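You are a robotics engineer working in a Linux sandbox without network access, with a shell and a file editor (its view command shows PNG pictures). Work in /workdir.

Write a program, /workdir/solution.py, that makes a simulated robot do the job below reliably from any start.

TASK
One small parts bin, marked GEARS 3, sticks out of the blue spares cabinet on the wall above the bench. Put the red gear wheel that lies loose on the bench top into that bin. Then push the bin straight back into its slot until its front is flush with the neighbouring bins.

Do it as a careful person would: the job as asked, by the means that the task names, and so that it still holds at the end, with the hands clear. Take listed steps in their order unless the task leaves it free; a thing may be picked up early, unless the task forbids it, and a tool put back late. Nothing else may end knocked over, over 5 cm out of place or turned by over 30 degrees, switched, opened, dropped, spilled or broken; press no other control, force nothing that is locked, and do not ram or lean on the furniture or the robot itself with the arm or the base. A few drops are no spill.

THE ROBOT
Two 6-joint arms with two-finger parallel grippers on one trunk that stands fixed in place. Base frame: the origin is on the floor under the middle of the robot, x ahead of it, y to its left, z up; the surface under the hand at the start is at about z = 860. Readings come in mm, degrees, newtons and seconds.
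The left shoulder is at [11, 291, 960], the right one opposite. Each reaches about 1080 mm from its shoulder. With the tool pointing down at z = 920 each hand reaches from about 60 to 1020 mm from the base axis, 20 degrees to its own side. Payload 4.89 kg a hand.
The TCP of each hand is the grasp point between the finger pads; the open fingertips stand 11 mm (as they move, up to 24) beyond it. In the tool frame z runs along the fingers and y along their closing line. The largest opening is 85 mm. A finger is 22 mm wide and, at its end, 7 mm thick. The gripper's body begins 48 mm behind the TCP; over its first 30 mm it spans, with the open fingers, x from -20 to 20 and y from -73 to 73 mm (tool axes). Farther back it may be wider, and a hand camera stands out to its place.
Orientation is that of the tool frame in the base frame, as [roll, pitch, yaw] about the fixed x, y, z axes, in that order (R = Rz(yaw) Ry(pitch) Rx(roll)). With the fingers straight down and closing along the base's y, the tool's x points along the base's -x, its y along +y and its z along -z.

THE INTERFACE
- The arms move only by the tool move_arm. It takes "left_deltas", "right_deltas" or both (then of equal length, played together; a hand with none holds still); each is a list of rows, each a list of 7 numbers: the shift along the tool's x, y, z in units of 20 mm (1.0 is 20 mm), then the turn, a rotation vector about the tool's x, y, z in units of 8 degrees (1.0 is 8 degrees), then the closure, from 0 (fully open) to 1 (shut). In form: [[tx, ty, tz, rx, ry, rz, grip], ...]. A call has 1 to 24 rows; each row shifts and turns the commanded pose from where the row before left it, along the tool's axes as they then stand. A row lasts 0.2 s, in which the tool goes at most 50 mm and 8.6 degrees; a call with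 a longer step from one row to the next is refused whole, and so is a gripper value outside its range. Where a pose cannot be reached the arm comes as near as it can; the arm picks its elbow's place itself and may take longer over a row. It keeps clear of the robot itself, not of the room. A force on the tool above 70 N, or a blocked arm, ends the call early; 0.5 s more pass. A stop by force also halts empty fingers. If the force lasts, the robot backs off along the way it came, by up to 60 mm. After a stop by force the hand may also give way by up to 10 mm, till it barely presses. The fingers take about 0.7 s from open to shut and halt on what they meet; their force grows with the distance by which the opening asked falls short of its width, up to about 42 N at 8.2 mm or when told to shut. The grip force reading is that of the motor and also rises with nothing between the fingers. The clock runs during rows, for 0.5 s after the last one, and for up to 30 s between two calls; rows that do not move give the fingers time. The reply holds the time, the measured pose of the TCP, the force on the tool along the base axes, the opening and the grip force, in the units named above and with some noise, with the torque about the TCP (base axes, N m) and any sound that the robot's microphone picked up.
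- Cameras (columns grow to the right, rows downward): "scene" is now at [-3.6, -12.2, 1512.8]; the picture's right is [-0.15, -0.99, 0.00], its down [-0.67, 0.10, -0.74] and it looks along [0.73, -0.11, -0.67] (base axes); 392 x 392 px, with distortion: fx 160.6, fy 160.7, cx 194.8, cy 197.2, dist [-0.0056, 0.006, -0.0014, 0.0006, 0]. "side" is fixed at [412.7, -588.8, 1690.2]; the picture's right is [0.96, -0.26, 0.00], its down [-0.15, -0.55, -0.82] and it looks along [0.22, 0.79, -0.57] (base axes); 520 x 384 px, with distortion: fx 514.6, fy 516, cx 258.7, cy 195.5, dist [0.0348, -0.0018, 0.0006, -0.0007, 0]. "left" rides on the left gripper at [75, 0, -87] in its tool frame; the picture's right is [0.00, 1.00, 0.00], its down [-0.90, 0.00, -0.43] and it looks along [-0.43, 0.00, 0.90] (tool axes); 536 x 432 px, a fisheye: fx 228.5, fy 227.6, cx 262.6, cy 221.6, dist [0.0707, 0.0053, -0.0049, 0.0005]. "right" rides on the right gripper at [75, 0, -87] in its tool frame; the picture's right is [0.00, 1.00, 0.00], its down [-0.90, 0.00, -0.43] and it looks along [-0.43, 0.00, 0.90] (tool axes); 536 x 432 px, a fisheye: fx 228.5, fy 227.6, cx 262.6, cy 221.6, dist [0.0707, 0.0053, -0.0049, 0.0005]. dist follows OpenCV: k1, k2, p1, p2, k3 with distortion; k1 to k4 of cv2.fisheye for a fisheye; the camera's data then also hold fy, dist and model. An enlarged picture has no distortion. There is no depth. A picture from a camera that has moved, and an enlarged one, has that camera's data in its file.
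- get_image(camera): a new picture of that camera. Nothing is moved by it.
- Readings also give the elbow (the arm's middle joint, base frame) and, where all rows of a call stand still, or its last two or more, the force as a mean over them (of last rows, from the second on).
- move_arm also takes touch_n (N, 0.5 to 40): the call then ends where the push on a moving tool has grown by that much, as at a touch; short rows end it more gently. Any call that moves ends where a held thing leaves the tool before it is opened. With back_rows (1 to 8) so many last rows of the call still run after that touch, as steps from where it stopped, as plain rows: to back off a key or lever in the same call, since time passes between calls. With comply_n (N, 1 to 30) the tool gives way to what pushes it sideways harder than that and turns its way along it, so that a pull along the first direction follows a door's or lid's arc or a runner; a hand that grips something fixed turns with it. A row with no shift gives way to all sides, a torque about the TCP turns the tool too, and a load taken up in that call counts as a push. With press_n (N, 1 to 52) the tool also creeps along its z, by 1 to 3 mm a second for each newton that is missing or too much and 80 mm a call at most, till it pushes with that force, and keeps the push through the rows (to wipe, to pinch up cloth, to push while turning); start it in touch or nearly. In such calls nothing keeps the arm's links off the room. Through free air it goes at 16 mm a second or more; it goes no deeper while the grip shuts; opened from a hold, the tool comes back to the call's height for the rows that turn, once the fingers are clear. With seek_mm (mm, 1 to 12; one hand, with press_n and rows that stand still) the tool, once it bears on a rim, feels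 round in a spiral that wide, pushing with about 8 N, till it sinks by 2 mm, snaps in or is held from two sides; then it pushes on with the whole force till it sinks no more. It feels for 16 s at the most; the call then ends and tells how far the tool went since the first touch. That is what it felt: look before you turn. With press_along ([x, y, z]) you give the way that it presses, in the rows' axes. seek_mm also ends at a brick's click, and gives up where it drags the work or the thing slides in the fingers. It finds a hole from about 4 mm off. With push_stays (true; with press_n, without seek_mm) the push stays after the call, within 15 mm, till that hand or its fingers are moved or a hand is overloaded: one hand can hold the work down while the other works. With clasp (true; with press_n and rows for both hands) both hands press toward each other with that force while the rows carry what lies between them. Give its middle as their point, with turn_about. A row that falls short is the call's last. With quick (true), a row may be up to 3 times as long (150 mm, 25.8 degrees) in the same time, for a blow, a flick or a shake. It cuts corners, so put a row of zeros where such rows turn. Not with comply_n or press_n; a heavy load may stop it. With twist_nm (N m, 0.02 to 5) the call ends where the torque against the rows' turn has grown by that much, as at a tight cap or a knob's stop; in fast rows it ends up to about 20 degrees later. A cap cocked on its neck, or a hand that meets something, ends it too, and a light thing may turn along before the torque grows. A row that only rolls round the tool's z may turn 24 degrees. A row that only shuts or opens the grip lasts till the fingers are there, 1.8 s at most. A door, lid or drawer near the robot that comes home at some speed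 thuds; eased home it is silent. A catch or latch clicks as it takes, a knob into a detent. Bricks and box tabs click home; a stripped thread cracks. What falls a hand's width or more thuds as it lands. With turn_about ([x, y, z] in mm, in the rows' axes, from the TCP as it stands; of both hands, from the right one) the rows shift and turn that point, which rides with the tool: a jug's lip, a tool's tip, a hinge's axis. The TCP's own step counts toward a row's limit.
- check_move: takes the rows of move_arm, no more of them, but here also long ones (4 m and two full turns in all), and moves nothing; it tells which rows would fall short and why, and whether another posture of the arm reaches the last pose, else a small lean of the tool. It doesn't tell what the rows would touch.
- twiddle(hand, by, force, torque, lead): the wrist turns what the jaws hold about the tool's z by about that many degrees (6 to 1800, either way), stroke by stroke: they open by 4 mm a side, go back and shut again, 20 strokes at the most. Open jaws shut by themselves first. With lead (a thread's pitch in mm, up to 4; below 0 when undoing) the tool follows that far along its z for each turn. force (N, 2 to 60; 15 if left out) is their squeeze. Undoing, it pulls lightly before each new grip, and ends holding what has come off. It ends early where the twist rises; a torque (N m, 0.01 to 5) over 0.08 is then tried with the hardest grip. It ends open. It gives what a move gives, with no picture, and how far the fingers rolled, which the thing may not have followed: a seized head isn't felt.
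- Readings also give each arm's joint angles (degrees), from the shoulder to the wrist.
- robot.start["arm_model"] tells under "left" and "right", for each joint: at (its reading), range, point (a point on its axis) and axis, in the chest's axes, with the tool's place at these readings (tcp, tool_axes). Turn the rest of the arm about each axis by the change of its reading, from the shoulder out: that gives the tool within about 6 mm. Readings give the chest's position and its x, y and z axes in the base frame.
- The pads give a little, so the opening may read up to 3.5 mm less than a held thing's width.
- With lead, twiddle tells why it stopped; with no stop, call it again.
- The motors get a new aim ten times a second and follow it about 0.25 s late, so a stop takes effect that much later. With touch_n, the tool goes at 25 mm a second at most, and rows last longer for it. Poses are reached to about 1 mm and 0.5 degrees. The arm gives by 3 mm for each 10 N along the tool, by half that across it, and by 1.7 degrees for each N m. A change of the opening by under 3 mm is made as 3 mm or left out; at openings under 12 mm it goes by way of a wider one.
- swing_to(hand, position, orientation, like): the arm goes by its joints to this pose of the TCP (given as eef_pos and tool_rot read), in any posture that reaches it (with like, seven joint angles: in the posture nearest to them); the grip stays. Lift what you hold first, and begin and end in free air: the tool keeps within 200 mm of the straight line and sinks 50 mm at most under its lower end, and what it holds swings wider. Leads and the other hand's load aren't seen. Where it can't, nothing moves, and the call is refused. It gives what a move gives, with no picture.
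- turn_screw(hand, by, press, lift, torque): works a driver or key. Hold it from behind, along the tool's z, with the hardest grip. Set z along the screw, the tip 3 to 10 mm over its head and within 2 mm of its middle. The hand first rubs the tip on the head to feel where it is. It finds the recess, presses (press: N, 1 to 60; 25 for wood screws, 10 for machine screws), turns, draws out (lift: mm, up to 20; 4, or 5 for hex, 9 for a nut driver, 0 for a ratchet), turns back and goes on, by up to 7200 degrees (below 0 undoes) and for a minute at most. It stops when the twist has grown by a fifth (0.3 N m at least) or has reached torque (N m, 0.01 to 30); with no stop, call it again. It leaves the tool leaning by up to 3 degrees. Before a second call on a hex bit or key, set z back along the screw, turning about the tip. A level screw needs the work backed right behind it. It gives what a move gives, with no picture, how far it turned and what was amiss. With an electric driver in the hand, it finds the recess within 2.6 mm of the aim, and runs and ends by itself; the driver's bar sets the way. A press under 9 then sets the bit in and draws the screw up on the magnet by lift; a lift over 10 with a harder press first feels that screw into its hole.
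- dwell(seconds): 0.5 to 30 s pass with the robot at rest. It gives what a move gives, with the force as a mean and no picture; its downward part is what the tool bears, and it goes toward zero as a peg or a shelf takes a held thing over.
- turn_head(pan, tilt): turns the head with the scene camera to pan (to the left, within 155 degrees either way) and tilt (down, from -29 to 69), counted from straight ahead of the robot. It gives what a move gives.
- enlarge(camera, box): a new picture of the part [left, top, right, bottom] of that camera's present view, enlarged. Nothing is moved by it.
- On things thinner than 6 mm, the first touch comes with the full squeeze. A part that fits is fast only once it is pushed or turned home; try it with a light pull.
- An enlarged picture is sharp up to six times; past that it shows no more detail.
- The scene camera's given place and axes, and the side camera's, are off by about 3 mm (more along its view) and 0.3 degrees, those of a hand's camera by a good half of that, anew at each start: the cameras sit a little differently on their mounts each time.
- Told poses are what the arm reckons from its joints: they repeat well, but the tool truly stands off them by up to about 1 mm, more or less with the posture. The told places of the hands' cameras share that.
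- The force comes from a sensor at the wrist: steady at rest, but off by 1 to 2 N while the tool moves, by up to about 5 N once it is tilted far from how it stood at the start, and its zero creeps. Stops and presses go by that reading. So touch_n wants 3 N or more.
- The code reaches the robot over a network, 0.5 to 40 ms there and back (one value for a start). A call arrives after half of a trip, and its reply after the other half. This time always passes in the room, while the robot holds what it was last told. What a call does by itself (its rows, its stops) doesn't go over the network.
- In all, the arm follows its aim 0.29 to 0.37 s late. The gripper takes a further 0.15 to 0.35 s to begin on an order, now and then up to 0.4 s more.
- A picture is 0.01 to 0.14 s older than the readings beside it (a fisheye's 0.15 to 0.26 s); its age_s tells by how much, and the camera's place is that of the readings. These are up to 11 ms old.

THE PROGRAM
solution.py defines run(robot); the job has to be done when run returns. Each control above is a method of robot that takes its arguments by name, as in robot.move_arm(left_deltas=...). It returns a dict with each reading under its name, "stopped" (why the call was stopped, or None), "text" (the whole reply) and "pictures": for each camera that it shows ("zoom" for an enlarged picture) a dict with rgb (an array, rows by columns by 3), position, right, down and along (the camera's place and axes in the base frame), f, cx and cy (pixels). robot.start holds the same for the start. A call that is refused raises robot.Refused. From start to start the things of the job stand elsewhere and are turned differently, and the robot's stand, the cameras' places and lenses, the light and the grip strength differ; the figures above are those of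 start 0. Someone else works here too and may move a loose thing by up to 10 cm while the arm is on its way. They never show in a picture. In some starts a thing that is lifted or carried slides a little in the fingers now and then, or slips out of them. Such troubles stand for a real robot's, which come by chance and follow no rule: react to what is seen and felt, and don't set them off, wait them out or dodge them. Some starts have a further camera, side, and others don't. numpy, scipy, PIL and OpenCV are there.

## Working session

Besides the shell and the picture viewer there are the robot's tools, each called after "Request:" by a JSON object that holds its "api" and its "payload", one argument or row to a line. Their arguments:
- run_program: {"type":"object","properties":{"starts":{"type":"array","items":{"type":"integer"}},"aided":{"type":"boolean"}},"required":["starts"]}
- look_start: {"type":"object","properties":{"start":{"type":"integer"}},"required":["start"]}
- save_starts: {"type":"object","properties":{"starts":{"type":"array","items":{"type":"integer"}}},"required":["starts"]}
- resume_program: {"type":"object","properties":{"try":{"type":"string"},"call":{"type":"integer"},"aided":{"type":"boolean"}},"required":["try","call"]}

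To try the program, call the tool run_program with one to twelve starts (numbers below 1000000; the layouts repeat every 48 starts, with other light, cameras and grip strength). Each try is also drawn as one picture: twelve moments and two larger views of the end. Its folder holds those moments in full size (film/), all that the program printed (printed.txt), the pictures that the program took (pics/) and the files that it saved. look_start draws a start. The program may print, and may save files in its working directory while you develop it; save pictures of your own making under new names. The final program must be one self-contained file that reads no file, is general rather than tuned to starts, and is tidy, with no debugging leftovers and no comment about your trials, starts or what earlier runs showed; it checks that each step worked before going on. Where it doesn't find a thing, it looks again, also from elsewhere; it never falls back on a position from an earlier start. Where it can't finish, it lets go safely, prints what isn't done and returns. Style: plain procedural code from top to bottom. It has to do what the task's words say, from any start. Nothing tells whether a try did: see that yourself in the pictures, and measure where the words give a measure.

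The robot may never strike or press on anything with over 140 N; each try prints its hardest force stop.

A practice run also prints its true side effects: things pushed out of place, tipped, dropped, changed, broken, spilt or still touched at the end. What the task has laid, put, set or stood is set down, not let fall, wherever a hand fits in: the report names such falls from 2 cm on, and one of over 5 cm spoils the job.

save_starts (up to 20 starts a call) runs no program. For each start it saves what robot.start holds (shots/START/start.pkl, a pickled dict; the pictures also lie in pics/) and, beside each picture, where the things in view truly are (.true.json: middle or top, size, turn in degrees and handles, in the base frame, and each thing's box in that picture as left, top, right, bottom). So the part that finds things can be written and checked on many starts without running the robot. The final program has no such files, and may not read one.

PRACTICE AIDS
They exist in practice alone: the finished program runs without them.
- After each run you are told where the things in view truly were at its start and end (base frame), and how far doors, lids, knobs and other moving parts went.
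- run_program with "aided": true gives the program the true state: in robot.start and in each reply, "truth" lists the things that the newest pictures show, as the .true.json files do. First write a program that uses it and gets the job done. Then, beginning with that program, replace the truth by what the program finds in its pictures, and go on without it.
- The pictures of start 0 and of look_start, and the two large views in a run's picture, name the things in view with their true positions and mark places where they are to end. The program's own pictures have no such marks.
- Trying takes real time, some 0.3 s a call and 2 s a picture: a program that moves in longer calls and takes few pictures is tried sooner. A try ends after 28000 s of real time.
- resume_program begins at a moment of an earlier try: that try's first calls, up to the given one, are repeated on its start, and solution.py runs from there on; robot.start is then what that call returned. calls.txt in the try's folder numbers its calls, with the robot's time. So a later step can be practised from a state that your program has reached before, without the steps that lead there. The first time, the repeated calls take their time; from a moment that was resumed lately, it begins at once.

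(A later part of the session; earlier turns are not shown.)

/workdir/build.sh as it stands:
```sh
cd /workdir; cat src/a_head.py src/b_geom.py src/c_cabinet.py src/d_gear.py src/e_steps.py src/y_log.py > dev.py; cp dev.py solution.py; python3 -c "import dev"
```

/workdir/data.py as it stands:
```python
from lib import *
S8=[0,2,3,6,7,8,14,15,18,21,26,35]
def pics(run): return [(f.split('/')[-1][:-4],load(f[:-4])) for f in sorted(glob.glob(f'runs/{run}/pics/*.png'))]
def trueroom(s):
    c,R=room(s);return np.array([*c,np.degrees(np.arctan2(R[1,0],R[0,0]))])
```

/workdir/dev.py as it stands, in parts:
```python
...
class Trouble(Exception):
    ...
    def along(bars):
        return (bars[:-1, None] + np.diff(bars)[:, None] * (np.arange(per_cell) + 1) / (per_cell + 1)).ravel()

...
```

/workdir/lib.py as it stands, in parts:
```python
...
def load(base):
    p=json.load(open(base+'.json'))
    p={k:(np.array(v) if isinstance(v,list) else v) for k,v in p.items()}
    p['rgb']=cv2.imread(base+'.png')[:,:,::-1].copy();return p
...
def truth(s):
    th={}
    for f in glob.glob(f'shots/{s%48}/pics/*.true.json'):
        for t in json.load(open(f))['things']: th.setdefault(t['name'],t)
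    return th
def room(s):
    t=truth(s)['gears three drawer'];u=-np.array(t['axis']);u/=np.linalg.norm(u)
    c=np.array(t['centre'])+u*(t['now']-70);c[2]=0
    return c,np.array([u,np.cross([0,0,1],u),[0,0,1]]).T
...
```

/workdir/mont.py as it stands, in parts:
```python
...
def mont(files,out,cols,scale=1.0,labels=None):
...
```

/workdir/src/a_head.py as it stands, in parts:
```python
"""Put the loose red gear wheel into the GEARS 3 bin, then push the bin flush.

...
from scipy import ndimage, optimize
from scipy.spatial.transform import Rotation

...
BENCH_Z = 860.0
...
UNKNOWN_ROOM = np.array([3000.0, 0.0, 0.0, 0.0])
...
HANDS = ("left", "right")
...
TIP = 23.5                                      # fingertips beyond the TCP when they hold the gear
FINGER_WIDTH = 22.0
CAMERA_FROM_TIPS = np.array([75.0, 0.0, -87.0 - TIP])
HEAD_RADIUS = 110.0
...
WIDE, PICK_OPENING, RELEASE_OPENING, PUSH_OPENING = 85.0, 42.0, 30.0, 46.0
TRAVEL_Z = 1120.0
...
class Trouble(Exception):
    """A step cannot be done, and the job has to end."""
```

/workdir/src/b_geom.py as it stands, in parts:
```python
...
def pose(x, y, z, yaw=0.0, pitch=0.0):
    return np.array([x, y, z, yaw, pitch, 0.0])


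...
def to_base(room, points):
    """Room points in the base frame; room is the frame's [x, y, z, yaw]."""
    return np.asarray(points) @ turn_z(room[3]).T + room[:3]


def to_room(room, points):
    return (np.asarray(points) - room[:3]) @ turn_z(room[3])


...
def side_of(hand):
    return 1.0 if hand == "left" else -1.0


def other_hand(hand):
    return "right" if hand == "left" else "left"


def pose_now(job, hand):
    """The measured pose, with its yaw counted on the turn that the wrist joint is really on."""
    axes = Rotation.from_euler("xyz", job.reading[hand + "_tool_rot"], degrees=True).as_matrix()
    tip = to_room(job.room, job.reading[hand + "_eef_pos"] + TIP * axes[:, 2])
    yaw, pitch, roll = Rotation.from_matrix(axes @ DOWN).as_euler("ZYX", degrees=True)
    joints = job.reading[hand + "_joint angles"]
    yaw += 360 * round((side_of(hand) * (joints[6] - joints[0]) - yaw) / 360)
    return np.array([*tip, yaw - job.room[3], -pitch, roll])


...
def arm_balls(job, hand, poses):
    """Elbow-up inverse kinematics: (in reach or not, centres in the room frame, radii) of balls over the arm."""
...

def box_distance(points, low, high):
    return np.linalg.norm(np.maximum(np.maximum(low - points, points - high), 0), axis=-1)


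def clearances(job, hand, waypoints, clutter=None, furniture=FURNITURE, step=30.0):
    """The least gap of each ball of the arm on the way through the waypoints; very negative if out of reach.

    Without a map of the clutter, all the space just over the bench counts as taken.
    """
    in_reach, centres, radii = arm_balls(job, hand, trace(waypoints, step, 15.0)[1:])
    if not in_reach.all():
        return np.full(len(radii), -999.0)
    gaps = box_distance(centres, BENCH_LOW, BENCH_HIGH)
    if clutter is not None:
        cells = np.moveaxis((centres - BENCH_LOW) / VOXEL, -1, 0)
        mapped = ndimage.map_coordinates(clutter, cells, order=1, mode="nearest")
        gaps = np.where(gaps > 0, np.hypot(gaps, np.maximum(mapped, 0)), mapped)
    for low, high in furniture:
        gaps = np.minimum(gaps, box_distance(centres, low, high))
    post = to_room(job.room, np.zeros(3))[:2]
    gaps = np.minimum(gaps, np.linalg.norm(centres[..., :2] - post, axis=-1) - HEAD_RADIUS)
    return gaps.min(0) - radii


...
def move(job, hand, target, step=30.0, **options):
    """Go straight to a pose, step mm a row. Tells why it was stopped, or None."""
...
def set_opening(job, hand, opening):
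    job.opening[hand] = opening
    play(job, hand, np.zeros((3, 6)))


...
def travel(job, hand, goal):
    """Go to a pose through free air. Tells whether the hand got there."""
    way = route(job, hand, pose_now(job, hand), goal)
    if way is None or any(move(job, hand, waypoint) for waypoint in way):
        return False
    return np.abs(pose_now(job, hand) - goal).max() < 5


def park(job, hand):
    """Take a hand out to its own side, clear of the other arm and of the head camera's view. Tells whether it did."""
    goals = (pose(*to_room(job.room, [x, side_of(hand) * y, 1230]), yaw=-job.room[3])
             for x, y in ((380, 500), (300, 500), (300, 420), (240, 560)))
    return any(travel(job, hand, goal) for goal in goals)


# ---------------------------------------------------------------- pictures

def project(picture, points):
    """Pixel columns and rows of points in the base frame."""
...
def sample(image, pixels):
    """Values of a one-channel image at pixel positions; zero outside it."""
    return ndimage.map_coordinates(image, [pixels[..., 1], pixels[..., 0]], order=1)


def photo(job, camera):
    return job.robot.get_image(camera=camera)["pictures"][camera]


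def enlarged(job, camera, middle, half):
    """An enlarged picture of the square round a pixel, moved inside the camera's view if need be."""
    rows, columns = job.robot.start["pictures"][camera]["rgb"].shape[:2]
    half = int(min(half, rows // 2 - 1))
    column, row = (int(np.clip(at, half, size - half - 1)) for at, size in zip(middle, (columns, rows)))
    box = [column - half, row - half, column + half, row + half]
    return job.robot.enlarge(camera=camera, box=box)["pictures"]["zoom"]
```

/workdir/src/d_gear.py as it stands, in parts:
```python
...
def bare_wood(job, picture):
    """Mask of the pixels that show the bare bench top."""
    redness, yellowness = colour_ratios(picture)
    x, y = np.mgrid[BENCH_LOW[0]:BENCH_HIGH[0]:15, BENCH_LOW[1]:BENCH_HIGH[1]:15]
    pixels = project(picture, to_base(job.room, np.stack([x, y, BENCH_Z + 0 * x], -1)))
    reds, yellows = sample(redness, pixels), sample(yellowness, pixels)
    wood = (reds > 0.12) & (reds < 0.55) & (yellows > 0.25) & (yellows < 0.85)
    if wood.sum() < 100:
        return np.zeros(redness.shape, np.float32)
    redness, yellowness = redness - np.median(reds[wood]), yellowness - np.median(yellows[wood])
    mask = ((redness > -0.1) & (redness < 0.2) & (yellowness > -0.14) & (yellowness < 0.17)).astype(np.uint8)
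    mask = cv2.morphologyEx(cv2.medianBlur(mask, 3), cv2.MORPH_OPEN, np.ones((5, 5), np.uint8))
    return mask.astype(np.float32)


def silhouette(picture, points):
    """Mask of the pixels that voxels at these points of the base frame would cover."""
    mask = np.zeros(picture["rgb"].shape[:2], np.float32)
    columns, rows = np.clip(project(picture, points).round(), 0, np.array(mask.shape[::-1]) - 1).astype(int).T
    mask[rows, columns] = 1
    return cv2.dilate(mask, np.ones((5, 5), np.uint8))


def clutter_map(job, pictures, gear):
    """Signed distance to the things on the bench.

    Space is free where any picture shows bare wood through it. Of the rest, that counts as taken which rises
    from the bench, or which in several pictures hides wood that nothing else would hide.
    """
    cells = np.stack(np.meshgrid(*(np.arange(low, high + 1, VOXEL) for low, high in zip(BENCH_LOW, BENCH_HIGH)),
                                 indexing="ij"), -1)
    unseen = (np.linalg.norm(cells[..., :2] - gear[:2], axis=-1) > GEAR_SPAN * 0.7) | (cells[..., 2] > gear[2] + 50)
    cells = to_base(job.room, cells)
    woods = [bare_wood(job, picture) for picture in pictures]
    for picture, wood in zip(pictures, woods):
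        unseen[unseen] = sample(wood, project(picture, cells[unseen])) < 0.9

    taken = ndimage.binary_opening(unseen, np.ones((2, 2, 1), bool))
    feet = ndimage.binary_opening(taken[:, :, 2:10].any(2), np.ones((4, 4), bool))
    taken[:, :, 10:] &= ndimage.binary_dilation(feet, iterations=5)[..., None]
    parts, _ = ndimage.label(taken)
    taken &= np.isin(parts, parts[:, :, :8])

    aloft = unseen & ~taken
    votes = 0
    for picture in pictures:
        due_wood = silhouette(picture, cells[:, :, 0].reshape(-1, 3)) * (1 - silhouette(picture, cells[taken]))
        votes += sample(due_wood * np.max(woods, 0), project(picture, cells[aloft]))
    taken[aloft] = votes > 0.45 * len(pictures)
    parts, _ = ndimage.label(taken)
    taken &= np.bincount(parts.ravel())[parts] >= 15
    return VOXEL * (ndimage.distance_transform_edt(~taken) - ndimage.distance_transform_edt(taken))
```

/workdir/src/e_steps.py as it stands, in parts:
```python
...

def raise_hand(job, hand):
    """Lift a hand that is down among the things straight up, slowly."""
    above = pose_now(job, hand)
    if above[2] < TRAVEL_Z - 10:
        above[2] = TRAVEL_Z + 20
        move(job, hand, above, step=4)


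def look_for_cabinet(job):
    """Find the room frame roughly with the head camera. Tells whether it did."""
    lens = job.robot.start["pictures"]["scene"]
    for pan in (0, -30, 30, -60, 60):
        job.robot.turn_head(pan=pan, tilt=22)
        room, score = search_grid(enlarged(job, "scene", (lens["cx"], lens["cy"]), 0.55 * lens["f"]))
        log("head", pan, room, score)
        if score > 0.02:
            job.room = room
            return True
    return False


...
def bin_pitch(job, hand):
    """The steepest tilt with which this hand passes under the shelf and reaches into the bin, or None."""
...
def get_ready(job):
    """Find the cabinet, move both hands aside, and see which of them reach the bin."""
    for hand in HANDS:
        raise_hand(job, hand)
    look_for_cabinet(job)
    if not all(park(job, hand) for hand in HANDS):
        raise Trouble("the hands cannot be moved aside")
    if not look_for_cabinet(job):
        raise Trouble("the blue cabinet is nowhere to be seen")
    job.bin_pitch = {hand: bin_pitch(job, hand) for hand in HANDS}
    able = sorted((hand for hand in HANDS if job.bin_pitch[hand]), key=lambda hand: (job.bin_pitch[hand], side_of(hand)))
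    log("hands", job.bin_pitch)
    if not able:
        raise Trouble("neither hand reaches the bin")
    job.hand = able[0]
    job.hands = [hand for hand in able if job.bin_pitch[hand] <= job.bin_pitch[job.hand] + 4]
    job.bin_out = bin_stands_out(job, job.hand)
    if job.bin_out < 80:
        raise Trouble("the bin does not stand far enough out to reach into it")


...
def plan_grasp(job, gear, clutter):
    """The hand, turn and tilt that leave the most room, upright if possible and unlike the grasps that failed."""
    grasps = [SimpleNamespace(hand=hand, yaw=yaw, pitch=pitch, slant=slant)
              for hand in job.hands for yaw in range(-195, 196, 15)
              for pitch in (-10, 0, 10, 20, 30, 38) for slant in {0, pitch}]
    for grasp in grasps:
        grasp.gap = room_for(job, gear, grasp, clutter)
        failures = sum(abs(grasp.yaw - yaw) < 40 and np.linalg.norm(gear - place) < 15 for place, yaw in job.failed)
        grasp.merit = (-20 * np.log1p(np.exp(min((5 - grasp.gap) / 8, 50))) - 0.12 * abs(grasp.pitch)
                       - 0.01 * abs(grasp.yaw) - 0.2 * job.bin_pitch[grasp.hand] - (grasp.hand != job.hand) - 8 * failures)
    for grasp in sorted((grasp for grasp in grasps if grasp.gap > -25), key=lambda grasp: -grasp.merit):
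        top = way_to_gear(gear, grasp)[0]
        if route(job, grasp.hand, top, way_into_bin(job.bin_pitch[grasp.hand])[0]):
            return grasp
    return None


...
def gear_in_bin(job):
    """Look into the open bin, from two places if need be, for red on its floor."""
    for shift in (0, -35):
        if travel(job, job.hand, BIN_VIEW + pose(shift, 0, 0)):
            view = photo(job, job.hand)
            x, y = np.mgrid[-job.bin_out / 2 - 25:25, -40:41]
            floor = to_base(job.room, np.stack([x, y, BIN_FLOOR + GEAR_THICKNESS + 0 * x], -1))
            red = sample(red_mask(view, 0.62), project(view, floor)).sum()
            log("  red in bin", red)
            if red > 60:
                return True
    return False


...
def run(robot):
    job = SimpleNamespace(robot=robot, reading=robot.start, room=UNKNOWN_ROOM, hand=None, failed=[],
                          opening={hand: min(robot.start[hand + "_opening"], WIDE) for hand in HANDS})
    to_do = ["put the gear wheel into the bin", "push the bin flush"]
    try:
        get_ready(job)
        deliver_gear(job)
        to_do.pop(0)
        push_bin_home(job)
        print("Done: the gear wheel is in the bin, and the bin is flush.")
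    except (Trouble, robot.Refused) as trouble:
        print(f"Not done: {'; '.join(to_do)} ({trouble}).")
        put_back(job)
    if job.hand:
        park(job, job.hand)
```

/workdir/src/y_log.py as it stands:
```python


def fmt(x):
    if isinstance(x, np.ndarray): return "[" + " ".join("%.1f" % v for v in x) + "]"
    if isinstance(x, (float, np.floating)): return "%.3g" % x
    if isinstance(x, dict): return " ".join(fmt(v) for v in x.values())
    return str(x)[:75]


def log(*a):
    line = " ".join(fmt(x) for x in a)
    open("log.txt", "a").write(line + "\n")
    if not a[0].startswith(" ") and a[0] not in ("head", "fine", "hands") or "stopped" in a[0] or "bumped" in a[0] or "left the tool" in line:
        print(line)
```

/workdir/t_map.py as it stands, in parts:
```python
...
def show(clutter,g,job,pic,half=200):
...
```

View /workdir/my/re5.png

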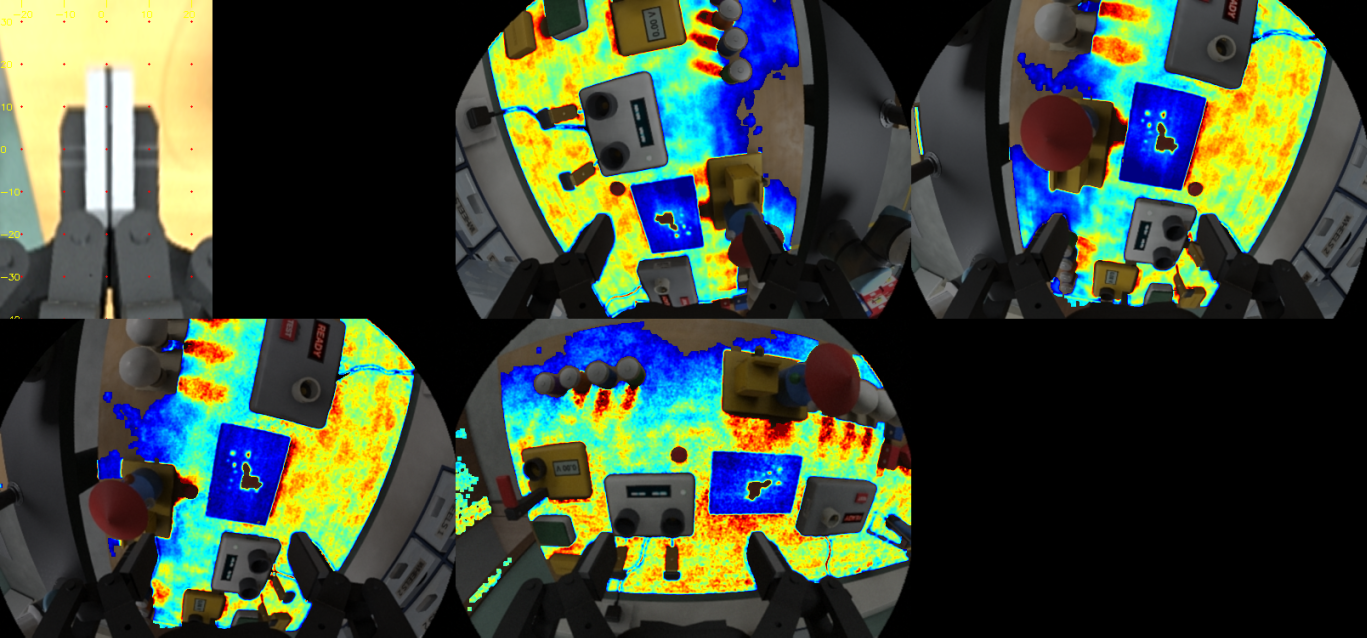

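```bash
cd /workdir; cat > ed.py <<'E'
def sub(t,a,b):
    assert t.count(a)==1,(t.count(a),a)
    return t.replace(a,b)
def between(t,a,b,new):
    i=t.index(a);j=t.index(b,i);return t[:i]+new+t[j:]
E
python3 - <<'E'
from ed import *
a=open('src/a_head.py').read()
a=sub(a,"from scipy.spatial.transform","from scipy.spatial.distance import cdist\nfrom scipy.spatial.transform")
a=sub(a,"FINGER_WIDTH = 22.0\n","FINGER_WIDTH, PAD_THICKNESS, PAD_ROOT = 22.0, 5.5, -14.0\n")
open('src/a_head.py','w').write(a)

b=open('src/b_geom.py').read()
b=sub(b,'''def pose_now(job, hand):
    """The measured pose, with its yaw counted on the turn that the wrist joint is really on."""
    axes = Rotation.from_euler("xyz", job.reading[hand + "_tool_rot"], degrees=True).as_matrix()
''','''def axes_now(job, hand):
    return Rotation.from_euler("xyz", job.reading[hand + "_tool_rot"], degrees=True).as_matrix()


def pose_now(job, hand):
    """The measured pose, with its yaw counted on the turn that the wrist joint is really on."""
    axes = axes_now(job, hand)
''')
b=sub(b,'''def box_distance(''','''def note_resting(job, hand):
    """Note the space that this arm takes up while the other one works."""
    _, centres, radii = arm_balls(job, hand, pose_now(job, hand)[None])
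    job.resting[hand] = to_base(job.room, centres[0]), radii


def box_distance(''')
b=sub(b,'''    return gaps.min(0) - radii
''','''    resting, resting_radii = job.resting[other_hand(hand)]
    apart = cdist(centres.reshape(-1, 3), to_room(job.room, resting)) - resting_radii
    return np.minimum(gaps, apart.min(1).reshape(gaps.shape)).min(0) - radii
''')
b=between(b,"    goals = (pose(*to_room","\n\n# ---------------------------------------------------------------- pictures",'''    for x, y in ((380, 500), (300, 500), (300, 420), (240, 560)):
        if travel(job, hand, pose(*to_room(job.room, [x, side_of(hand) * y, 1230]), yaw=-job.room[3])):
            note_resting(job, hand)
            return True
    return False
''')
b=between(b,"def photo(","def enlarged",'''def corrected(job, camera, picture):
    """The picture with its camera's place put right, if it is a hand's camera that has been checked."""
    if camera not in job.camera_error:
        return picture
    return {**picture, "position": picture["position"] - axes_now(job, camera) @ job.camera_error[camera]}


def photo(job, camera):
    return corrected(job, camera, job.robot.get_image(camera=camera)["pictures"][camera])


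''')
b=sub(b,'''    return job.robot.enlarge(camera=camera, box=box)["pictures"]["zoom"]''','''    return corrected(job, camera, job.robot.enlarge(camera=camera, box=box)["pictures"]["zoom"])


def check_camera(job, hand):
    """Measure how far off the told place of a hand's camera is, from where it sees the shut fingers' pale pads."""
    set_opening(job, hand, 0)
    view = photo(job, hand)
    set_opening(job, hand, WIDE)
    step, slack = 0.25, 32
    y, z = np.mgrid[-19:19.1:step, -32:8.1:step]
    flank = np.stack([FINGER_WIDTH / 2 + 0 * y, y, z], -1) @ axes_now(job, hand).T + job.reading[hand + "_eef_pos"]
    seen = sample(view["rgb"].min(2).astype(np.float32), project(view, flank))
    pads = ((np.abs(y) < PAD_THICKNESS) & (z > PAD_ROOT)).astype(np.float32)[slack:-slack, slack:-slack]
    _, match, _, (along, across) = cv2.minMaxLoc(cv2.matchTemplate(seen, pads, cv2.TM_CCOEFF_NORMED))
    log("camera", hand, match, step * (across - slack), step * (along - slack))
    if match > 0.6:
        error = step * np.array([0, across - slack, along - slack])
        sight = np.array([FINGER_WIDTH / 2, 0, PAD_ROOT - TIP]) - CAMERA_FROM_TIPS
        job.camera_error[hand] = error - sight * (sight @ error) / (sight @ sight)''')
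open('src/b_geom.py','w').write(b)

d=open('src/d_gear.py').read()
d=sub(d,'"""Mask of the pixels that show the bare bench top."""','"""Two masks of the pixels that show bare wood: any, and that in the bench top\'s own tone."""')
d=between(d,"    if wood.sum() < 100:","def silhouette",'''    if wood.sum() < 100:
        return np.zeros((2, *redness.shape), np.float32)
    redness, yellowness = redness - np.median(reds[wood]), yellowness - np.median(yellows[wood])
    wood = (redness > -0.1) & (redness < 0.2) & (yellowness > -0.14) & (yellowness < 0.17)
    masks = (cv2.medianBlur(mask.astype(np.uint8), 3) for mask in (wood, wood & (redness + yellowness > -0.08)))
    return np.array([cv2.morphologyEx(mask, cv2.MORPH_OPEN, np.ones((5, 5), np.uint8)) for mask in masks], np.float32)


''')
d=sub(d,'''    woods = [bare_wood(job, picture) for picture in pictures]
    for picture, wood in zip(pictures, woods):
        unseen[unseen] = sample(wood, project(picture, cells[unseen])) < 0.9
''','''    woods = [bare_wood(job, picture) for picture in pictures]
    for picture, (any_wood, bench_wood) in zip(pictures, woods):
        pixels, low = project(picture, cells[unseen]), cells[unseen][:, 2] < BENCH_Z + 18
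        unseen[unseen] = np.where(low, sample(bench_wood, pixels), sample(any_wood, pixels)) < 0.9
''')
d=sub(d,"np.max(woods, 0)","np.max(woods, (0, 1))")
d=sub(d,'''    Space is free where any picture shows bare wood through it. Of the rest, that counts as taken which rises
    from the bench, or which in several pictures hides wood that nothing else would hide.''','''    Space is free where any picture shows bare wood through it; paler wood may be a board that lies there. Of the
    rest, that is taken which rises from the bench, or which in several pictures hides wood that nothing else hides.''')
open('src/d_gear.py','w').write(d)

e=open('src/e_steps.py').read()
e=between(e,"def raise_hand","def look_for_cabinet",'''def free_hand(job, hand):
    """Open a hand and, if it is down among the things, lift it straight up. Tells whether it is free."""
    set_opening(job, hand, WIDE)
    if job.reading[hand + "_opening"] < WIDE - 10:
        print(f"The {hand} hand is caught in something, and stays where it is so as not to drag that along.")
        return False
    here = pose_now(job, hand)
    if here[2] < TRAVEL_Z:
        move(job, hand, here + pose(0, 0, TRAVEL_Z + 20 - here[2]), step=6)
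    return True


''')
e=between(e,"    for hand in HANDS:\n        raise_hand","    log(\"hands\"",'''    free = [hand for hand in HANDS if free_hand(job, hand)]
    for hand in HANDS:
        note_resting(job, hand)
    look_for_cabinet(job)
    free = [hand for hand in free if park(job, hand)]
    if not look_for_cabinet(job):
        raise Trouble("the blue cabinet is nowhere to be seen")
    job.bin_pitch = {hand: bin_pitch(job, hand) for hand in free}
    able = sorted((hand for hand in free if job.bin_pitch[hand]), key=lambda hand: (job.bin_pitch[hand], side_of(hand)))
''')
e=sub(e,"    job.bin_out = bin_stands_out","    for hand in job.hands:\n        check_camera(job, hand)\n    job.bin_out = bin_stands_out")
e=sub(e,"min((5 - grasp.gap) / 8, 50))) - 0.12 * abs(grasp.pitch)","min((3 - grasp.gap) / 6, 50))) - 0.006 * grasp.pitch ** 2")
e=between(e,"    job = SimpleNamespace(robot=robot","    to_do",'''    job = SimpleNamespace(robot=robot, reading=robot.start, room=UNKNOWN_ROOM, hand=None,
                          opening={}, resting={}, camera_error={}, failed=[])
''')
open('src/e_steps.py','w').write(e)
y=open('src/y_log.py').read()
y=sub(y,'("head", "fine", "hands")','("head", "fine", "hands", "camera", "protrusion", "first")')
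open('src/y_log.py','w').write(y)
E
sh build.sh
cat > rep.py <<'E'
import sys,re,glob,numpy as np
from data import *
for d in sorted(glob.glob(f'runs/{sys.argv[1]}_start*'),key=lambda d:int(d.split('start')[1])):
    s=int(d.split('start')[1]);L=open(d+'/log.txt').read().split('\n')
    def vec(l): return np.array(re.search(r'\[(.*?)\]',l).group(1).split(),float)
    def first(k): return next((l for l in L if l.startswith(k)),None)
    out=[str(s)]+[l[7] +l[l.index(' ',8):] for l in L if l.startswith('camera')]
    r=vec(first('fine'));out.append('head %s fine %s'%(min(float(l.split()[-1]) for l in L if l.startswith('head')),first('fine').split()[-1]))
    try:
        out.append('room err %s'%np.round(r-trueroom(s%48),1))
        n=vec(first('  near'));a=np.radians(r[3]);R=np.array([[np.cos(a),-np.sin(a)],[np.sin(a),np.cos(a)]])
        out.append('near err %s'%np.round(R@n[:2]+r[:2]-truth(s)['gear wheel']['centre'][:2],1))
    except Exception as x: pass
    out.append('touch '+','.join('%.1f'%vec(l)[2] for l in L if 'touched' in l))
    out.append('red '+','.join(l.split()[-1] for l in L if 'red in bin' in l))
    out.append('out '+','.join(l.split()[1] for l in L if l.startswith('protr')))
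    print(' | '.join(out))
E
```

```text
(no output)
```

Request:
{"api": "run_program", "payload": {
  "starts": [0,30,2,7,8,12]
}}

```text
start 0: the program ran to its end; ended at 206 s after 114 calls; force stops 0; side effects: none; picture: runs/012_start0/film.png
truly, at the start (base frame, mm): gear wheel middle [694.0, 85.0, 864.0], turned 120.0 degrees; gears three drawer middle [756.0, 70.0, 1151.0], slid to 100.0 (shut 0.0, open 110.0); toy carousel top middle [441.0, 180.0, 995.0], turned to -0.0 degrees (shut 0.0, open 360.0); toy carousel battery lid middle [435.0, 97.0, 943.0], turned to -0.0 degrees (shut 0.0, open 100.0)
truly, at the end (base frame, mm): gear wheel middle [850.0, 70.0, 1145.0], turned 147.0 degrees; gears three drawer inside top [838.0, 70.0, 1139.0], turned -90.0 degrees; gears three drawer middle [856.0, 70.0, 1151.0], slid to -0.0 (shut 0.0, open 110.0); light bulb middle [400.0, 464.0, 917.0], turned -90.0 degrees; light bulb middle [400.0, 400.0, 917.0], turned -90.0 degrees; light bulb middle [400.0, 336.0, 917.0], turned -90.0 degrees; toy boat cabin middle [425.0, 555.0, 877.0], turned 0.0 degrees; battery tester contact slide middle [558.0, -275.0, 984.0], slid to -0.0 (shut 0.0, open 26.0); toy boat cabin middle [500.0, 555.0, 877.0], turned 0.0 degrees; bulb stand middle [400.0, 400.0, 875.0], turned -90.0 degrees; lamp tester test key middle [605.0, 445.0, 909.0], slid to -0.0 (shut 0.0, open 3.0); toy carousel top middle [441.0, 180.0, 995.0], turned to -0.0 degrees (shut 0.0, open 360.0); cordless glue gun power switch middle [700.0, 668.0, 1046.0], turned to 0.0 degrees (shut 0.0, open 90.0); wooden toy boat middle [370.0, 695.0, 877.0], turned -90.0 degrees; wooden toy boat middle [480.0, 695.0, 877.0],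 turned -90.0 degrees; battery middle [431.0, -250.0, 890.0], turned -74.0 degrees
truly, parts that move: gears three drawer slides from 0 (shut) to 110 (open) mm: 100 at the start, -0 to 100 on the way, -0 at the end; toy carousel top turns from 0 (shut) to 360 (open) degrees: -0 at the start, -0 to -0 on the way, -0 at the end; toy carousel battery lid turns from 0 (shut) to 100 (open) degrees: -0 at the start, -0 to -0 on the way, -0 at the end; lamp tester test key slides from 0 (shut) to 3 (open) mm: -0 at the start, -0 to -0 on the way, -0 at the end; cordless glue gun power switch turns from 0 (shut) to 90 (open) degrees: 0 at the start, 0 to 0 on the way, 0 at the end; battery tester contact slide slides from 0 (shut) to 26 (open) mm: -0 at the start, -0 to -0 on the way, -0 at the end; knobs three drawer slides from 0 (shut) to 110 (open) mm: 0 at the start, 0 to 0 on the way, 0 at the end; motors three drawer slides from 0 (shut) to 110 (open) mm: -0 at the start, -0 to -0 on the way, -0 at the end
search (-420, -130, 0, 0) [-93.5 13.8 864.0]
grasp [-92.5 14.9 864.0] right -30 30 30 2.11 -29.1
search (-420, -130, 0, 0) [-19.5 -17.1 864.0]
grasp [-18.9 -16.2 864.0] right -30 38 38 -3.55 -44.6
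Done: the gear wheel is in the bin, and the bin is flush.

start 30: the program ran to its end; ended at 194 s after 103 calls; force stops 0; side effects: carousel is still touched; carousel top is still touched; picture: runs/012_start30/film.png
truly, at the start (base frame, mm): gear wheel middle [449.0, 127.0, 864.0], turned -89.0 degrees; gears three drawer middle [756.0, 120.0, 1151.0], slid to 100.0 (shut 0.0, open 110.0); toy carousel top middle [334.0, 137.0, 1037.0], turned to 9.4 degrees (shut 0.0, open 360.0); toy carousel middle [336.0, 147.0, 933.0], turned -100.0 degrees; battery middle [314.0, -200.0, 890.0], turned -74.0 degrees; toy carousel battery lid middle [320.0, 90.0, 952.0], turned to -0.0 degrees (shut 0.0, open 100.0); toy carousel switch middle [294.0, 115.0, 920.0], turned to 0.0 degrees (shut 0.0, open 90.0); battery middle [314.0, -150.0, 890.0], turned -96.0 degrees; battery middle [314.0, -100.0, 890.0], turned -93.0 degrees; light bulb middle [400.0, 386.0, 917.0], turned -90.0 degrees; battery tester contact slide middle [558.0, -225.0, 984.0], slid to -0.0 (shut 0.0, open 26.0); battery middle [314.0, -50.0, 890.0], turned -105.0 degrees; battery tester middle [560.0, -190.0, 927.0], turned -90.0 degrees; light bulb middle [400.0, 450.0, 917.0], turned -90.0 degrees; wooden toy box lid middle [595.0, 225.0, 868.0], turned -90.0 degrees; bulb stand middle [400.0, 450.0, 875.0], turned -90.0 degrees
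truly, at the end (base frame, mm): gear wheel middle [861.0, 119.0, 1145.0], turned -90.0 degrees; gears three drawer inside top [838.0, 120.0, 1139.0], turned -90.0 degrees; gears three drawer middle [856.0, 120.0, 1151.0], slid to -0.0 (shut 0.0, open 110.0); toy carousel top middle [314.0, 141.0, 1037.0], turned to -10.6 degrees (shut 0.0, open 360.0); toy carousel middle [324.0, 151.0, 933.0], turned -111.0 degrees; toy carousel battery lid middle [295.0, 99.0, 950.0], turned to -0.0 degrees (shut 0.0, open 100.0); toy carousel switch middle [278.0, 129.0, 918.0], turned to 0.0 degrees (shut 0.0, open 90.0); light bulb middle [400.0, 386.0, 917.0], turned -90.0 degrees; light bulb middle [400.0, 450.0, 917.0], turned -90.0 degrees; battery middle [314.0, -50.0, 890.0], turned -105.0 degrees; wooden toy box lid middle [595.0, 225.0, 868.0], turned -90.0 degrees; bulb stand middle [400.0, 450.0, 875.0], turned -90.0 degrees; battery middle [314.0, -100.0, 890.0], turned -93.0 degrees; battery middle [314.0, -150.0, 890.0], turned -96.0 degrees; battery charger middle [640.0, 10.0, 891.0], turned -90.0 degrees; battery charger left contact clip middle [694.0, 55.0, 990.0], turned to 100.0 degrees (shut 0.0, open 100.0)
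truly, parts that move: gears three drawer slides from 0 (shut) to 110 (open) mm: 100 at the start, -0 to 100 on the way, -0 at the end; toy carousel top turns from 0 (shut) to 360 (open) degrees: 9.4 at the start, -10.6 to 13.1 on the way, -10.6 at the end; toy carousel battery lid turns from 0 (shut) to 100 (open) degrees: -0 at the start, -0 to -0 on the way, -0 at the end; toy carousel switch turns from 0 (shut) to 90 (open) degrees: 0 at the start, 0 to 0 on the way, 0 at the end; battery tester contact slide slides from 0 (shut) to 26 (open) mm: -0 at the start, -0 to -0 on the way, -0 at the end; battery charger left contact clip turns from 0 (shut) to 100 (open) degrees: 100 at the start, 100 to 100 on the way, 100 at the end; knobs three drawer slides from 0 (shut) to 110 (open) mm: 0 at the start, 0 to 0 on the way, 0 at the end; knobs four drawer slides from 0 (shut) to 110 (open) mm: 0 at the start, 0 to 0 on the way, 0 at the end
The left hand is caught in something, and stays where it is so as not to drag that along.
search (-420, -130, 0, 0) [-337.2 7.2 864.0]
grasp [-337.0 7.5 864.0] right 180 10 10 32 -10.6
search (-420, -130, 0, 0) [-311.9 -62.4 864.0]
grasp [-311.3 -62.6 864.0] right 0 0 0 23.1 -8.69
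Done: the gear wheel is in the bin, and the bin is flush.

start 2: the program ran to its end; ended at 281 s after 145 calls; force stops 0; side effects: cell tester probe was pressed out of turn; picture: runs/012_start2/film.png
truly, at the start (base frame, mm): gear wheel middle [491.0, -214.0, 864.0], turned -56.0 degrees; gears three drawer inside top [788.0, 20.0, 1139.0], turned -90.0 degrees; gears three drawer middle [806.0, 20.0, 1151.0], slid to 100.0 (shut 0.0, open 110.0); toy carousel top middle [450.0, 67.0, 995.0], turned to -0.0 degrees (shut 0.0, open 360.0)
truly, at the end (base frame, mm): gear wheel middle [907.0, 21.0, 1145.0], turned -34.0 degrees; gears three drawer middle [906.0, 20.0, 1151.0], slid to -0.0 (shut 0.0, open 110.0); light bulb middle [450.0, 414.0, 917.0], turned -90.0 degrees; light bulb middle [450.0, 350.0, 917.0], turned -90.0 degrees; toy boat cabin middle [475.0, 505.0, 877.0], turned 0.0 degrees; battery middle [440.0, -363.0, 890.0], turned -74.0 degrees; battery tester contact slide middle [610.0, -326.0, 984.0], slid to -0.0 (shut 0.0, open 26.0); light bulb middle [450.0, 286.0, 917.0], turned -90.0 degrees; wooden toy boat middle [420.0, 645.0, 877.0], turned -90.0 degrees; battery middle [440.0, -313.0, 890.0], turned -96.0 degrees; toy boat cabin middle [550.0, 505.0, 877.0], turned 0.0 degrees; bulb stand middle [450.0, 350.0, 875.0], turned -90.0 degrees; wooden toy boat middle [530.0, 645.0, 877.0], turned -90.0 degrees; battery middle [440.0, -263.0, 890.0], turned -93.0 degrees; cordless glue gun power switch middle [750.0, 618.0, 1046.0], turned to 0.0 degrees (shut 0.0, open 90.0)
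truly, parts that move: gears three drawer slides from 0 (shut) to 110 (open) mm: 100 at the start, -0 to 100 on the way, -0 at the end; toy carousel top turns from 0 (shut) to 360 (open) degrees: -0 at the start, -0 to -0 on the way, -0 at the end; cordless glue gun power switch turns from 0 (shut) to 90 (open) degrees: 0 at the start, 0 to 0 on the way, 0 at the end; battery tester contact slide slides from 0 (shut) to 26 (open) mm: -0 at the start, -0 to 23.3 on the way, -0 at the end; knobs three drawer slides from 0 (shut) to 110 (open) mm: 0 at the start, 0 to 0 on the way, 0 at the end; motors three drawer slides from 0 (shut) to 110 (open) mm: -0 at the start, -0 to -0 on the way, -0 at the end; knobs two drawer slides from 0 (shut) to 110 (open) mm: 0 at the start, 0 to 0 on the way, 0 at the end; knobs four drawer slides from 0 (shut) to 110 (open) mm: 0 at the start, 0 to 0 on the way, 0 at the end
search (-420, -130, 0, 0) [-344.4 -233.6 864.0]
grasp [-343.9 -234.1 864.0] left -165 10 0 16.1 -13.4
search (-420, -130, 0, 0) [-322.1 -315.9 864.0]
grasp [-321.0 -317.2 864.0] right -135 10 10 -22.3 -95.4
  bumped [-320.1 -315.9 881.2 -135.1 9.6 0.7] stopped in row 7 (right hand): the force on the tool changed by as much as 
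search (-420, -130, 0, 0) [-320.5 -316.0 864.0]
grasp [-320.1 -318.2 864.0] right -15 10 0 13 -12.2
Done: the gear wheel is in the bin, and the bin is flush.

start 7: the program ran to its end; ended at 132 s after 74 calls; force stops 0; side effects: none; picture: runs/012_start7/film.png
truly, at the start (base frame, mm): gear wheel middle [548.0, 62.0, 864.0], turned 95.0 degrees; gears three drawer inside top [925.0, 23.0, 1139.0], turned -135.0 degrees; gears three drawer middle [937.0, 10.0, 1151.0], slid to 100.0 (shut 0.0, open 110.0); battery tester contact slide middle [554.0, -94.0, 984.0], slid to -0.0 (shut 0.0, open 26.0)
truly, at the end (base frame, mm): gear wheel middle [1008.0, -62.0, 1145.0], turned 101.0 degrees; gears three drawer middle [1008.0, -60.0, 1151.0], slid to -0.0 (shut 0.0, open 110.0); store lamp switch middle [641.0, -527.0, 1151.0], slid to -0.0 (shut 0.0, open 4.0)
truly, parts that move: gears three drawer slides from 0 (shut) to 110 (open) mm: 100 at the start, -0 to 100 on the way, -0 at the end; battery tester contact slide slides from 0 (shut) to 26 (open) mm: -0 at the start, -0 to -0 on the way, -0 at the end; store lamp switch slides from 0 (shut) to 4 (open) mm: -0 at the start, -0 to -0 on the way, -0 at the end; knobs three drawer slides from 0 (shut) to 110 (open) mm: 0 at the start, 0 to 0 on the way, 0 at the end; knobs four drawer slides from 0 (shut) to 110 (open) mm: 0 at the start, 0 to 0 on the way, 0 at the end; motors three drawer slides from 0 (shut) to 110 (open) mm: -0 at the start, -0 to -0 on the way, -0 at the end; knobs two drawer slides from 0 (shut) to 110 (open) mm: 0 at the start, 0 to 0 on the way, 0 at the end; motors four drawer slides from 0 (shut) to 110 (open) mm: -0 at the start, -0 to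 -0 on the way, -0 at the end
search (-420, -130, 0, 0) [-345.1 -237.4 864.0]
grasp [-345.2 -237.9 864.0] left 0 0 0 19.7 -9.21
Done: the gear wheel is in the bin, and the bin is flush.

start 8: the program ran to its end; ended at 138 s after 74 calls; force stops 0; side effects: none; picture: runs/012_start8/film.png
truly, at the start (base frame, mm): gear wheel middle [622.0, -205.0, 864.0], turned 61.0 degrees; gears three drawer middle [956.0, -30.0, 1151.0], slid to 100.0 (shut 0.0, open 110.0); toy carousel top middle [531.0, 80.0, 995.0], turned to -0.0 degrees (shut 0.0, open 360.0)
truly, at the end (base frame, mm): gear wheel middle [1066.0, -29.0, 1145.0], turned 90.0 degrees; gears three drawer middle [1056.0, -30.0, 1151.0], slid to -0.0 (shut 0.0, open 110.0); light bulb middle [600.0, 364.0, 917.0], turned -90.0 degrees; battery middle [521.0, -350.0, 890.0], turned -74.0 degrees; wooden toy boat middle [570.0, 595.0, 877.0], turned -90.0 degrees; battery middle [521.0, -300.0, 890.0], turned -96.0 degrees; light bulb middle [600.0, 300.0, 917.0], turned -90.0 degrees
truly, parts that move: gears three drawer slides from 0 (shut) to 110 (open) mm: 100 at the start, -0 to 100 on the way, -0 at the end; toy carousel top turns from 0 (shut) to 360 (open) degrees: -0 at the start, -0 to -0 on the way, -0 at the end; knobs three drawer slides from 0 (shut) to 110 (open) mm: 0 at the start, 0 to 0 on the way, 0 at the end; motors three drawer slides from 0 (shut) to 110 (open) mm: -0 at the start, -0 to -0 on the way, -0 at the end; knobs two drawer slides from 0 (shut) to 110 (open) mm: 0 at the start, 0 to 0 on the way, 0 at the end; knobs four drawer slides from 0 (shut) to 110 (open) mm: 0 at the start, 0 to 0 on the way, 0 at the end; motors two drawer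 slides from 0 (shut) to 110 (open) mm: -0 at the start, -0 to -0 on the way, -0 at the end; motors four drawer slides from 0 (shut) to 110 (open) mm: -0 at the start, -0 to -0 on the way, -0 at the end
search (-420, -130, 0, 0) [-367.2 -172.2 864.0]
grasp [-366.8 -172.6 864.0] right -30 0 0 38.4 -8.75
Done: the gear wheel is in the bin, and the bin is flush.

start 12: the program ran to its end; ended at 139 s after 74 calls; force stops 0; side effects: none; picture: runs/012_start12/film.png
truly, at the start (base frame, mm): gear wheel middle [510.0, 16.0, 864.0], turned -132.0 degrees; gears three drawer inside top [938.0, -30.0, 1139.0], turned -90.0 degrees; gears three drawer middle [956.0, -30.0, 1151.0], slid to 100.0 (shut 0.0, open 110.0)
truly, at the end (base frame, mm): gear wheel middle [1050.0, -27.0, 1145.0], turned -151.0 degrees; gears three drawer middle [1056.0, -30.0, 1151.0], slid to -0.0 (shut 0.0, open 110.0); light bulb middle [600.0, 364.0, 917.0], turned -90.0 degrees; wooden toy boat middle [570.0, 595.0, 877.0], turned -90.0 degrees; light bulb middle [600.0, 300.0, 917.0], turned -90.0 degrees
truly, parts that move: gears three drawer slides from 0 (shut) to 110 (open) mm: 100 at the start, -0 to 100 on the way, -0 at the end; knobs three drawer slides from 0 (shut) to 110 (open) mm: 0 at the start, 0 to 0 on the way, 0 at the end; knobs two drawer slides from 0 (shut) to 110 (open) mm: 0 at the start, 0 to 0 on the way, 0 at the end; motors three drawer slides from 0 (shut) to 110 (open) mm: -0 at the start, -0 to -0 on the way, -0 at the end; knobs four drawer slides from 0 (shut) to 110 (open) mm: 0 at the start, 0 to 0 on the way, 0 at the end; motors two drawer slides from 0 (shut) to 110 (open) mm: -0 at the start, -0 to -0 on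 the way, -0 at the end; motors four drawer slides from 0 (shut) to 110 (open) mm: -0 at the start, -0 to -0 on the way, -0 at the end; battery charger left contact clip turns from 0 (shut) to 100 (open) degrees: 100 at the start, 100 to 100 on the way, 100 at the end
search (-420, -130, 0, 0) [-475.2 44.4 864.0]
grasp [-475.9 46.0 864.0] right 15 20 20 20.8 -13.2
Done: the gear wheel is in the bin, and the bin is flush.
```

```bash
cd /workdir; python3 rep.py 012
```

```text
0 | r 0.867 -3.75 1.75 | l 0.864 -1.5 3.5 | head 0.0762 fine 0.171 | room err [0.6 0.1 1.1 0.1] | near err [ 71.8 -29.2] | touch 864.4,1153.5 | red 315 | out 99.5,0
2 | r 0.869 -0.25 1.25 | l 0.896 -2 0.5 | head 0.0575 fine 0.167 | room err [1.8 0.9 2.3 0.1] | near err [ 26.8 -82.3] | touch 859.1,1153.1 | red 557 | out 100,0
7 | l 0.861 0.75 1.5 | head 0.0459 fine 0.169 | room err [ 2.8 -2.4 -1.4  0.3] | near err [ 0.6 -1.2] | touch 859.6,1156.9 | red 463 | out 98,0
8 | r 0.886 0.5 0.5 | head 0.0656 fine 0.19 | room err [ 5.9  0.  -0.1  0.3] | near err [ 2.3 -0. ] | touch 858.7,1155.7 | red 705 | out 99,0
12 | r 0.877 -0.25 1.5 | head 0.0321 fine 0.187 | room err [ 3.5 -0.3  2.  -0.1] | near err [-0.1  0. ] | touch 861.0,1158.3 | red 417 | out 100,0
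30 | r 0.895 0.5 -0.5 | head 0.0709 fine 0.167 | room err [ 0.1  0.7 -1.3  0.2] | near err [ 25.3 -69. ] | touch 859.1,1154.4 | red 574 | out 99.5,0
```

```bash
cd /workdir; grep -v "head\|patch" runs/012_start2/log.txt | cut -c1-110 | sed -n 14,42p; ls runs/012_start2/pics | grep png | tr '\n' ' ' | cut -c200-900; python3 - <<'E'
from t_map import *
ims=[show(-np.load(f'runs/012_start2/clutter{k}.npy').astype(float),np.array([-321,-317]),None,None) for k in (0,1,2)]
mont(ims,'my/re6.png',3,1)
E
```

```text
grasp [-343.9 -234.1 864.0] left -165 10 0 16.1 -13.4
   view [-345.0 -130.0 1120.0 0.0 0.0 0.0] [0.0 0.0]
search (-420, -130, 0, 0) [-322.1 -315.9 864.0]
   view [-487.1 -215.9 1120.0 0.0 0.0 0.0] [-50.0 100.0]
   view [-327.1 -135.9 1120.0 0.0 0.0 0.0] [0.0 0.0]
   view [-279.0 -189.8 1120.0 -80.0 0.0 0.0] [-100.0 50.0]
   view [-297.1 -215.9 1120.0 0.0 0.0 0.0] [-50.0 100.0]
first None
   view [-422.6 -216.1 1120.0 -35.0 30.0 0.0] [0.0 0.0]
   view [-289.9 -163.3 1120.0 -75.0 30.0 0.0] [0.0 0.0]
grasp [-321.0 -317.2 864.0] right -135 10 10 -22.3 -95.4
  near [-320.6 -316.6 864.0] 0.968 0.0245 0.856
  bumped [-320.1 -315.9 881.2 -135.1 9.6 0.7] stopped in row 7 (right hand): the force on the tool changed by 
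   view [-345.0 -130.0 1120.0 0.0 0.0 0.0] [0.0 0.0]
search (-420, -130, 0, 0) [-320.5 -316.0 864.0]
   view [-227.4 -392.2 1120.0 80.0 0.0 0.0] [-50.0 0.0]
   view [-325.5 -496.0 1120.0 0.0 0.0 0.0] [0.0 0.0]
   view [-435.5 -316.0 1120.0 0.0 0.0 0.0] [0.0 0.0]
   view [-325.5 -136.0 1120.0 0.0 0.0 0.0] [0.0 0.0]
   view [-227.4 -239.9 1120.0 -80.0 0.0 0.0] [-50.0 0.0]
   view [-245.5 -316.0 1120.0 0.0 0.0 0.0] [0.0 0.0]
first right -15 10 10 8.75 -15.2
   view [-289.0 -472.1 1120.0 75.0 30.0 0.0] [0.0 0.0]
   view [-371.6 -369.3 1120.0 35.0 30.0 0.0] [50.0 50.0]
   view [-421.6 -217.2 1120.0 -35.0 30.0 0.0] [0.0 0.0]
   view [-289.0 -164.3 1120.0 -75.0 30.0 0.0] [0.0 0.0]
grasp [-320.1 -318.2 864.0] right -15 10 0 13 -12.2
  near [-323.0 -317.4 864.0] 0.979 0.0524 0.906
  touched at [-321.0 -318.7 859.1 -14.9 10.0 0.0] [-1.0, -0.7, 1.2]
ng 034_right.png 036_right.png 039_right.png 041_right.png 042_right.png 043_zoom.png 053_left.png 054_zoom.png 062_left.png 063_zoom.png 065_left.png 068_left.png 070_left.png 073_left.png 074_left.png 075_zoom.png 077_left.png 080_left.png 090_right.png 091_zoom.png 100_right.png 101_zoom.png 104_right.png 106_right.png 108_right.png 111_right.png 113_right.png 115_right.png 116_right.png 117_zoom.png 120_right.png 122_right.png 124_right.png 126_right.png 133_right.png 134_zoom.png 140_right.png 144_right.png 146_right.png 160_right.png 171_right.png 172_zoom.png 173_zoom.png 
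```

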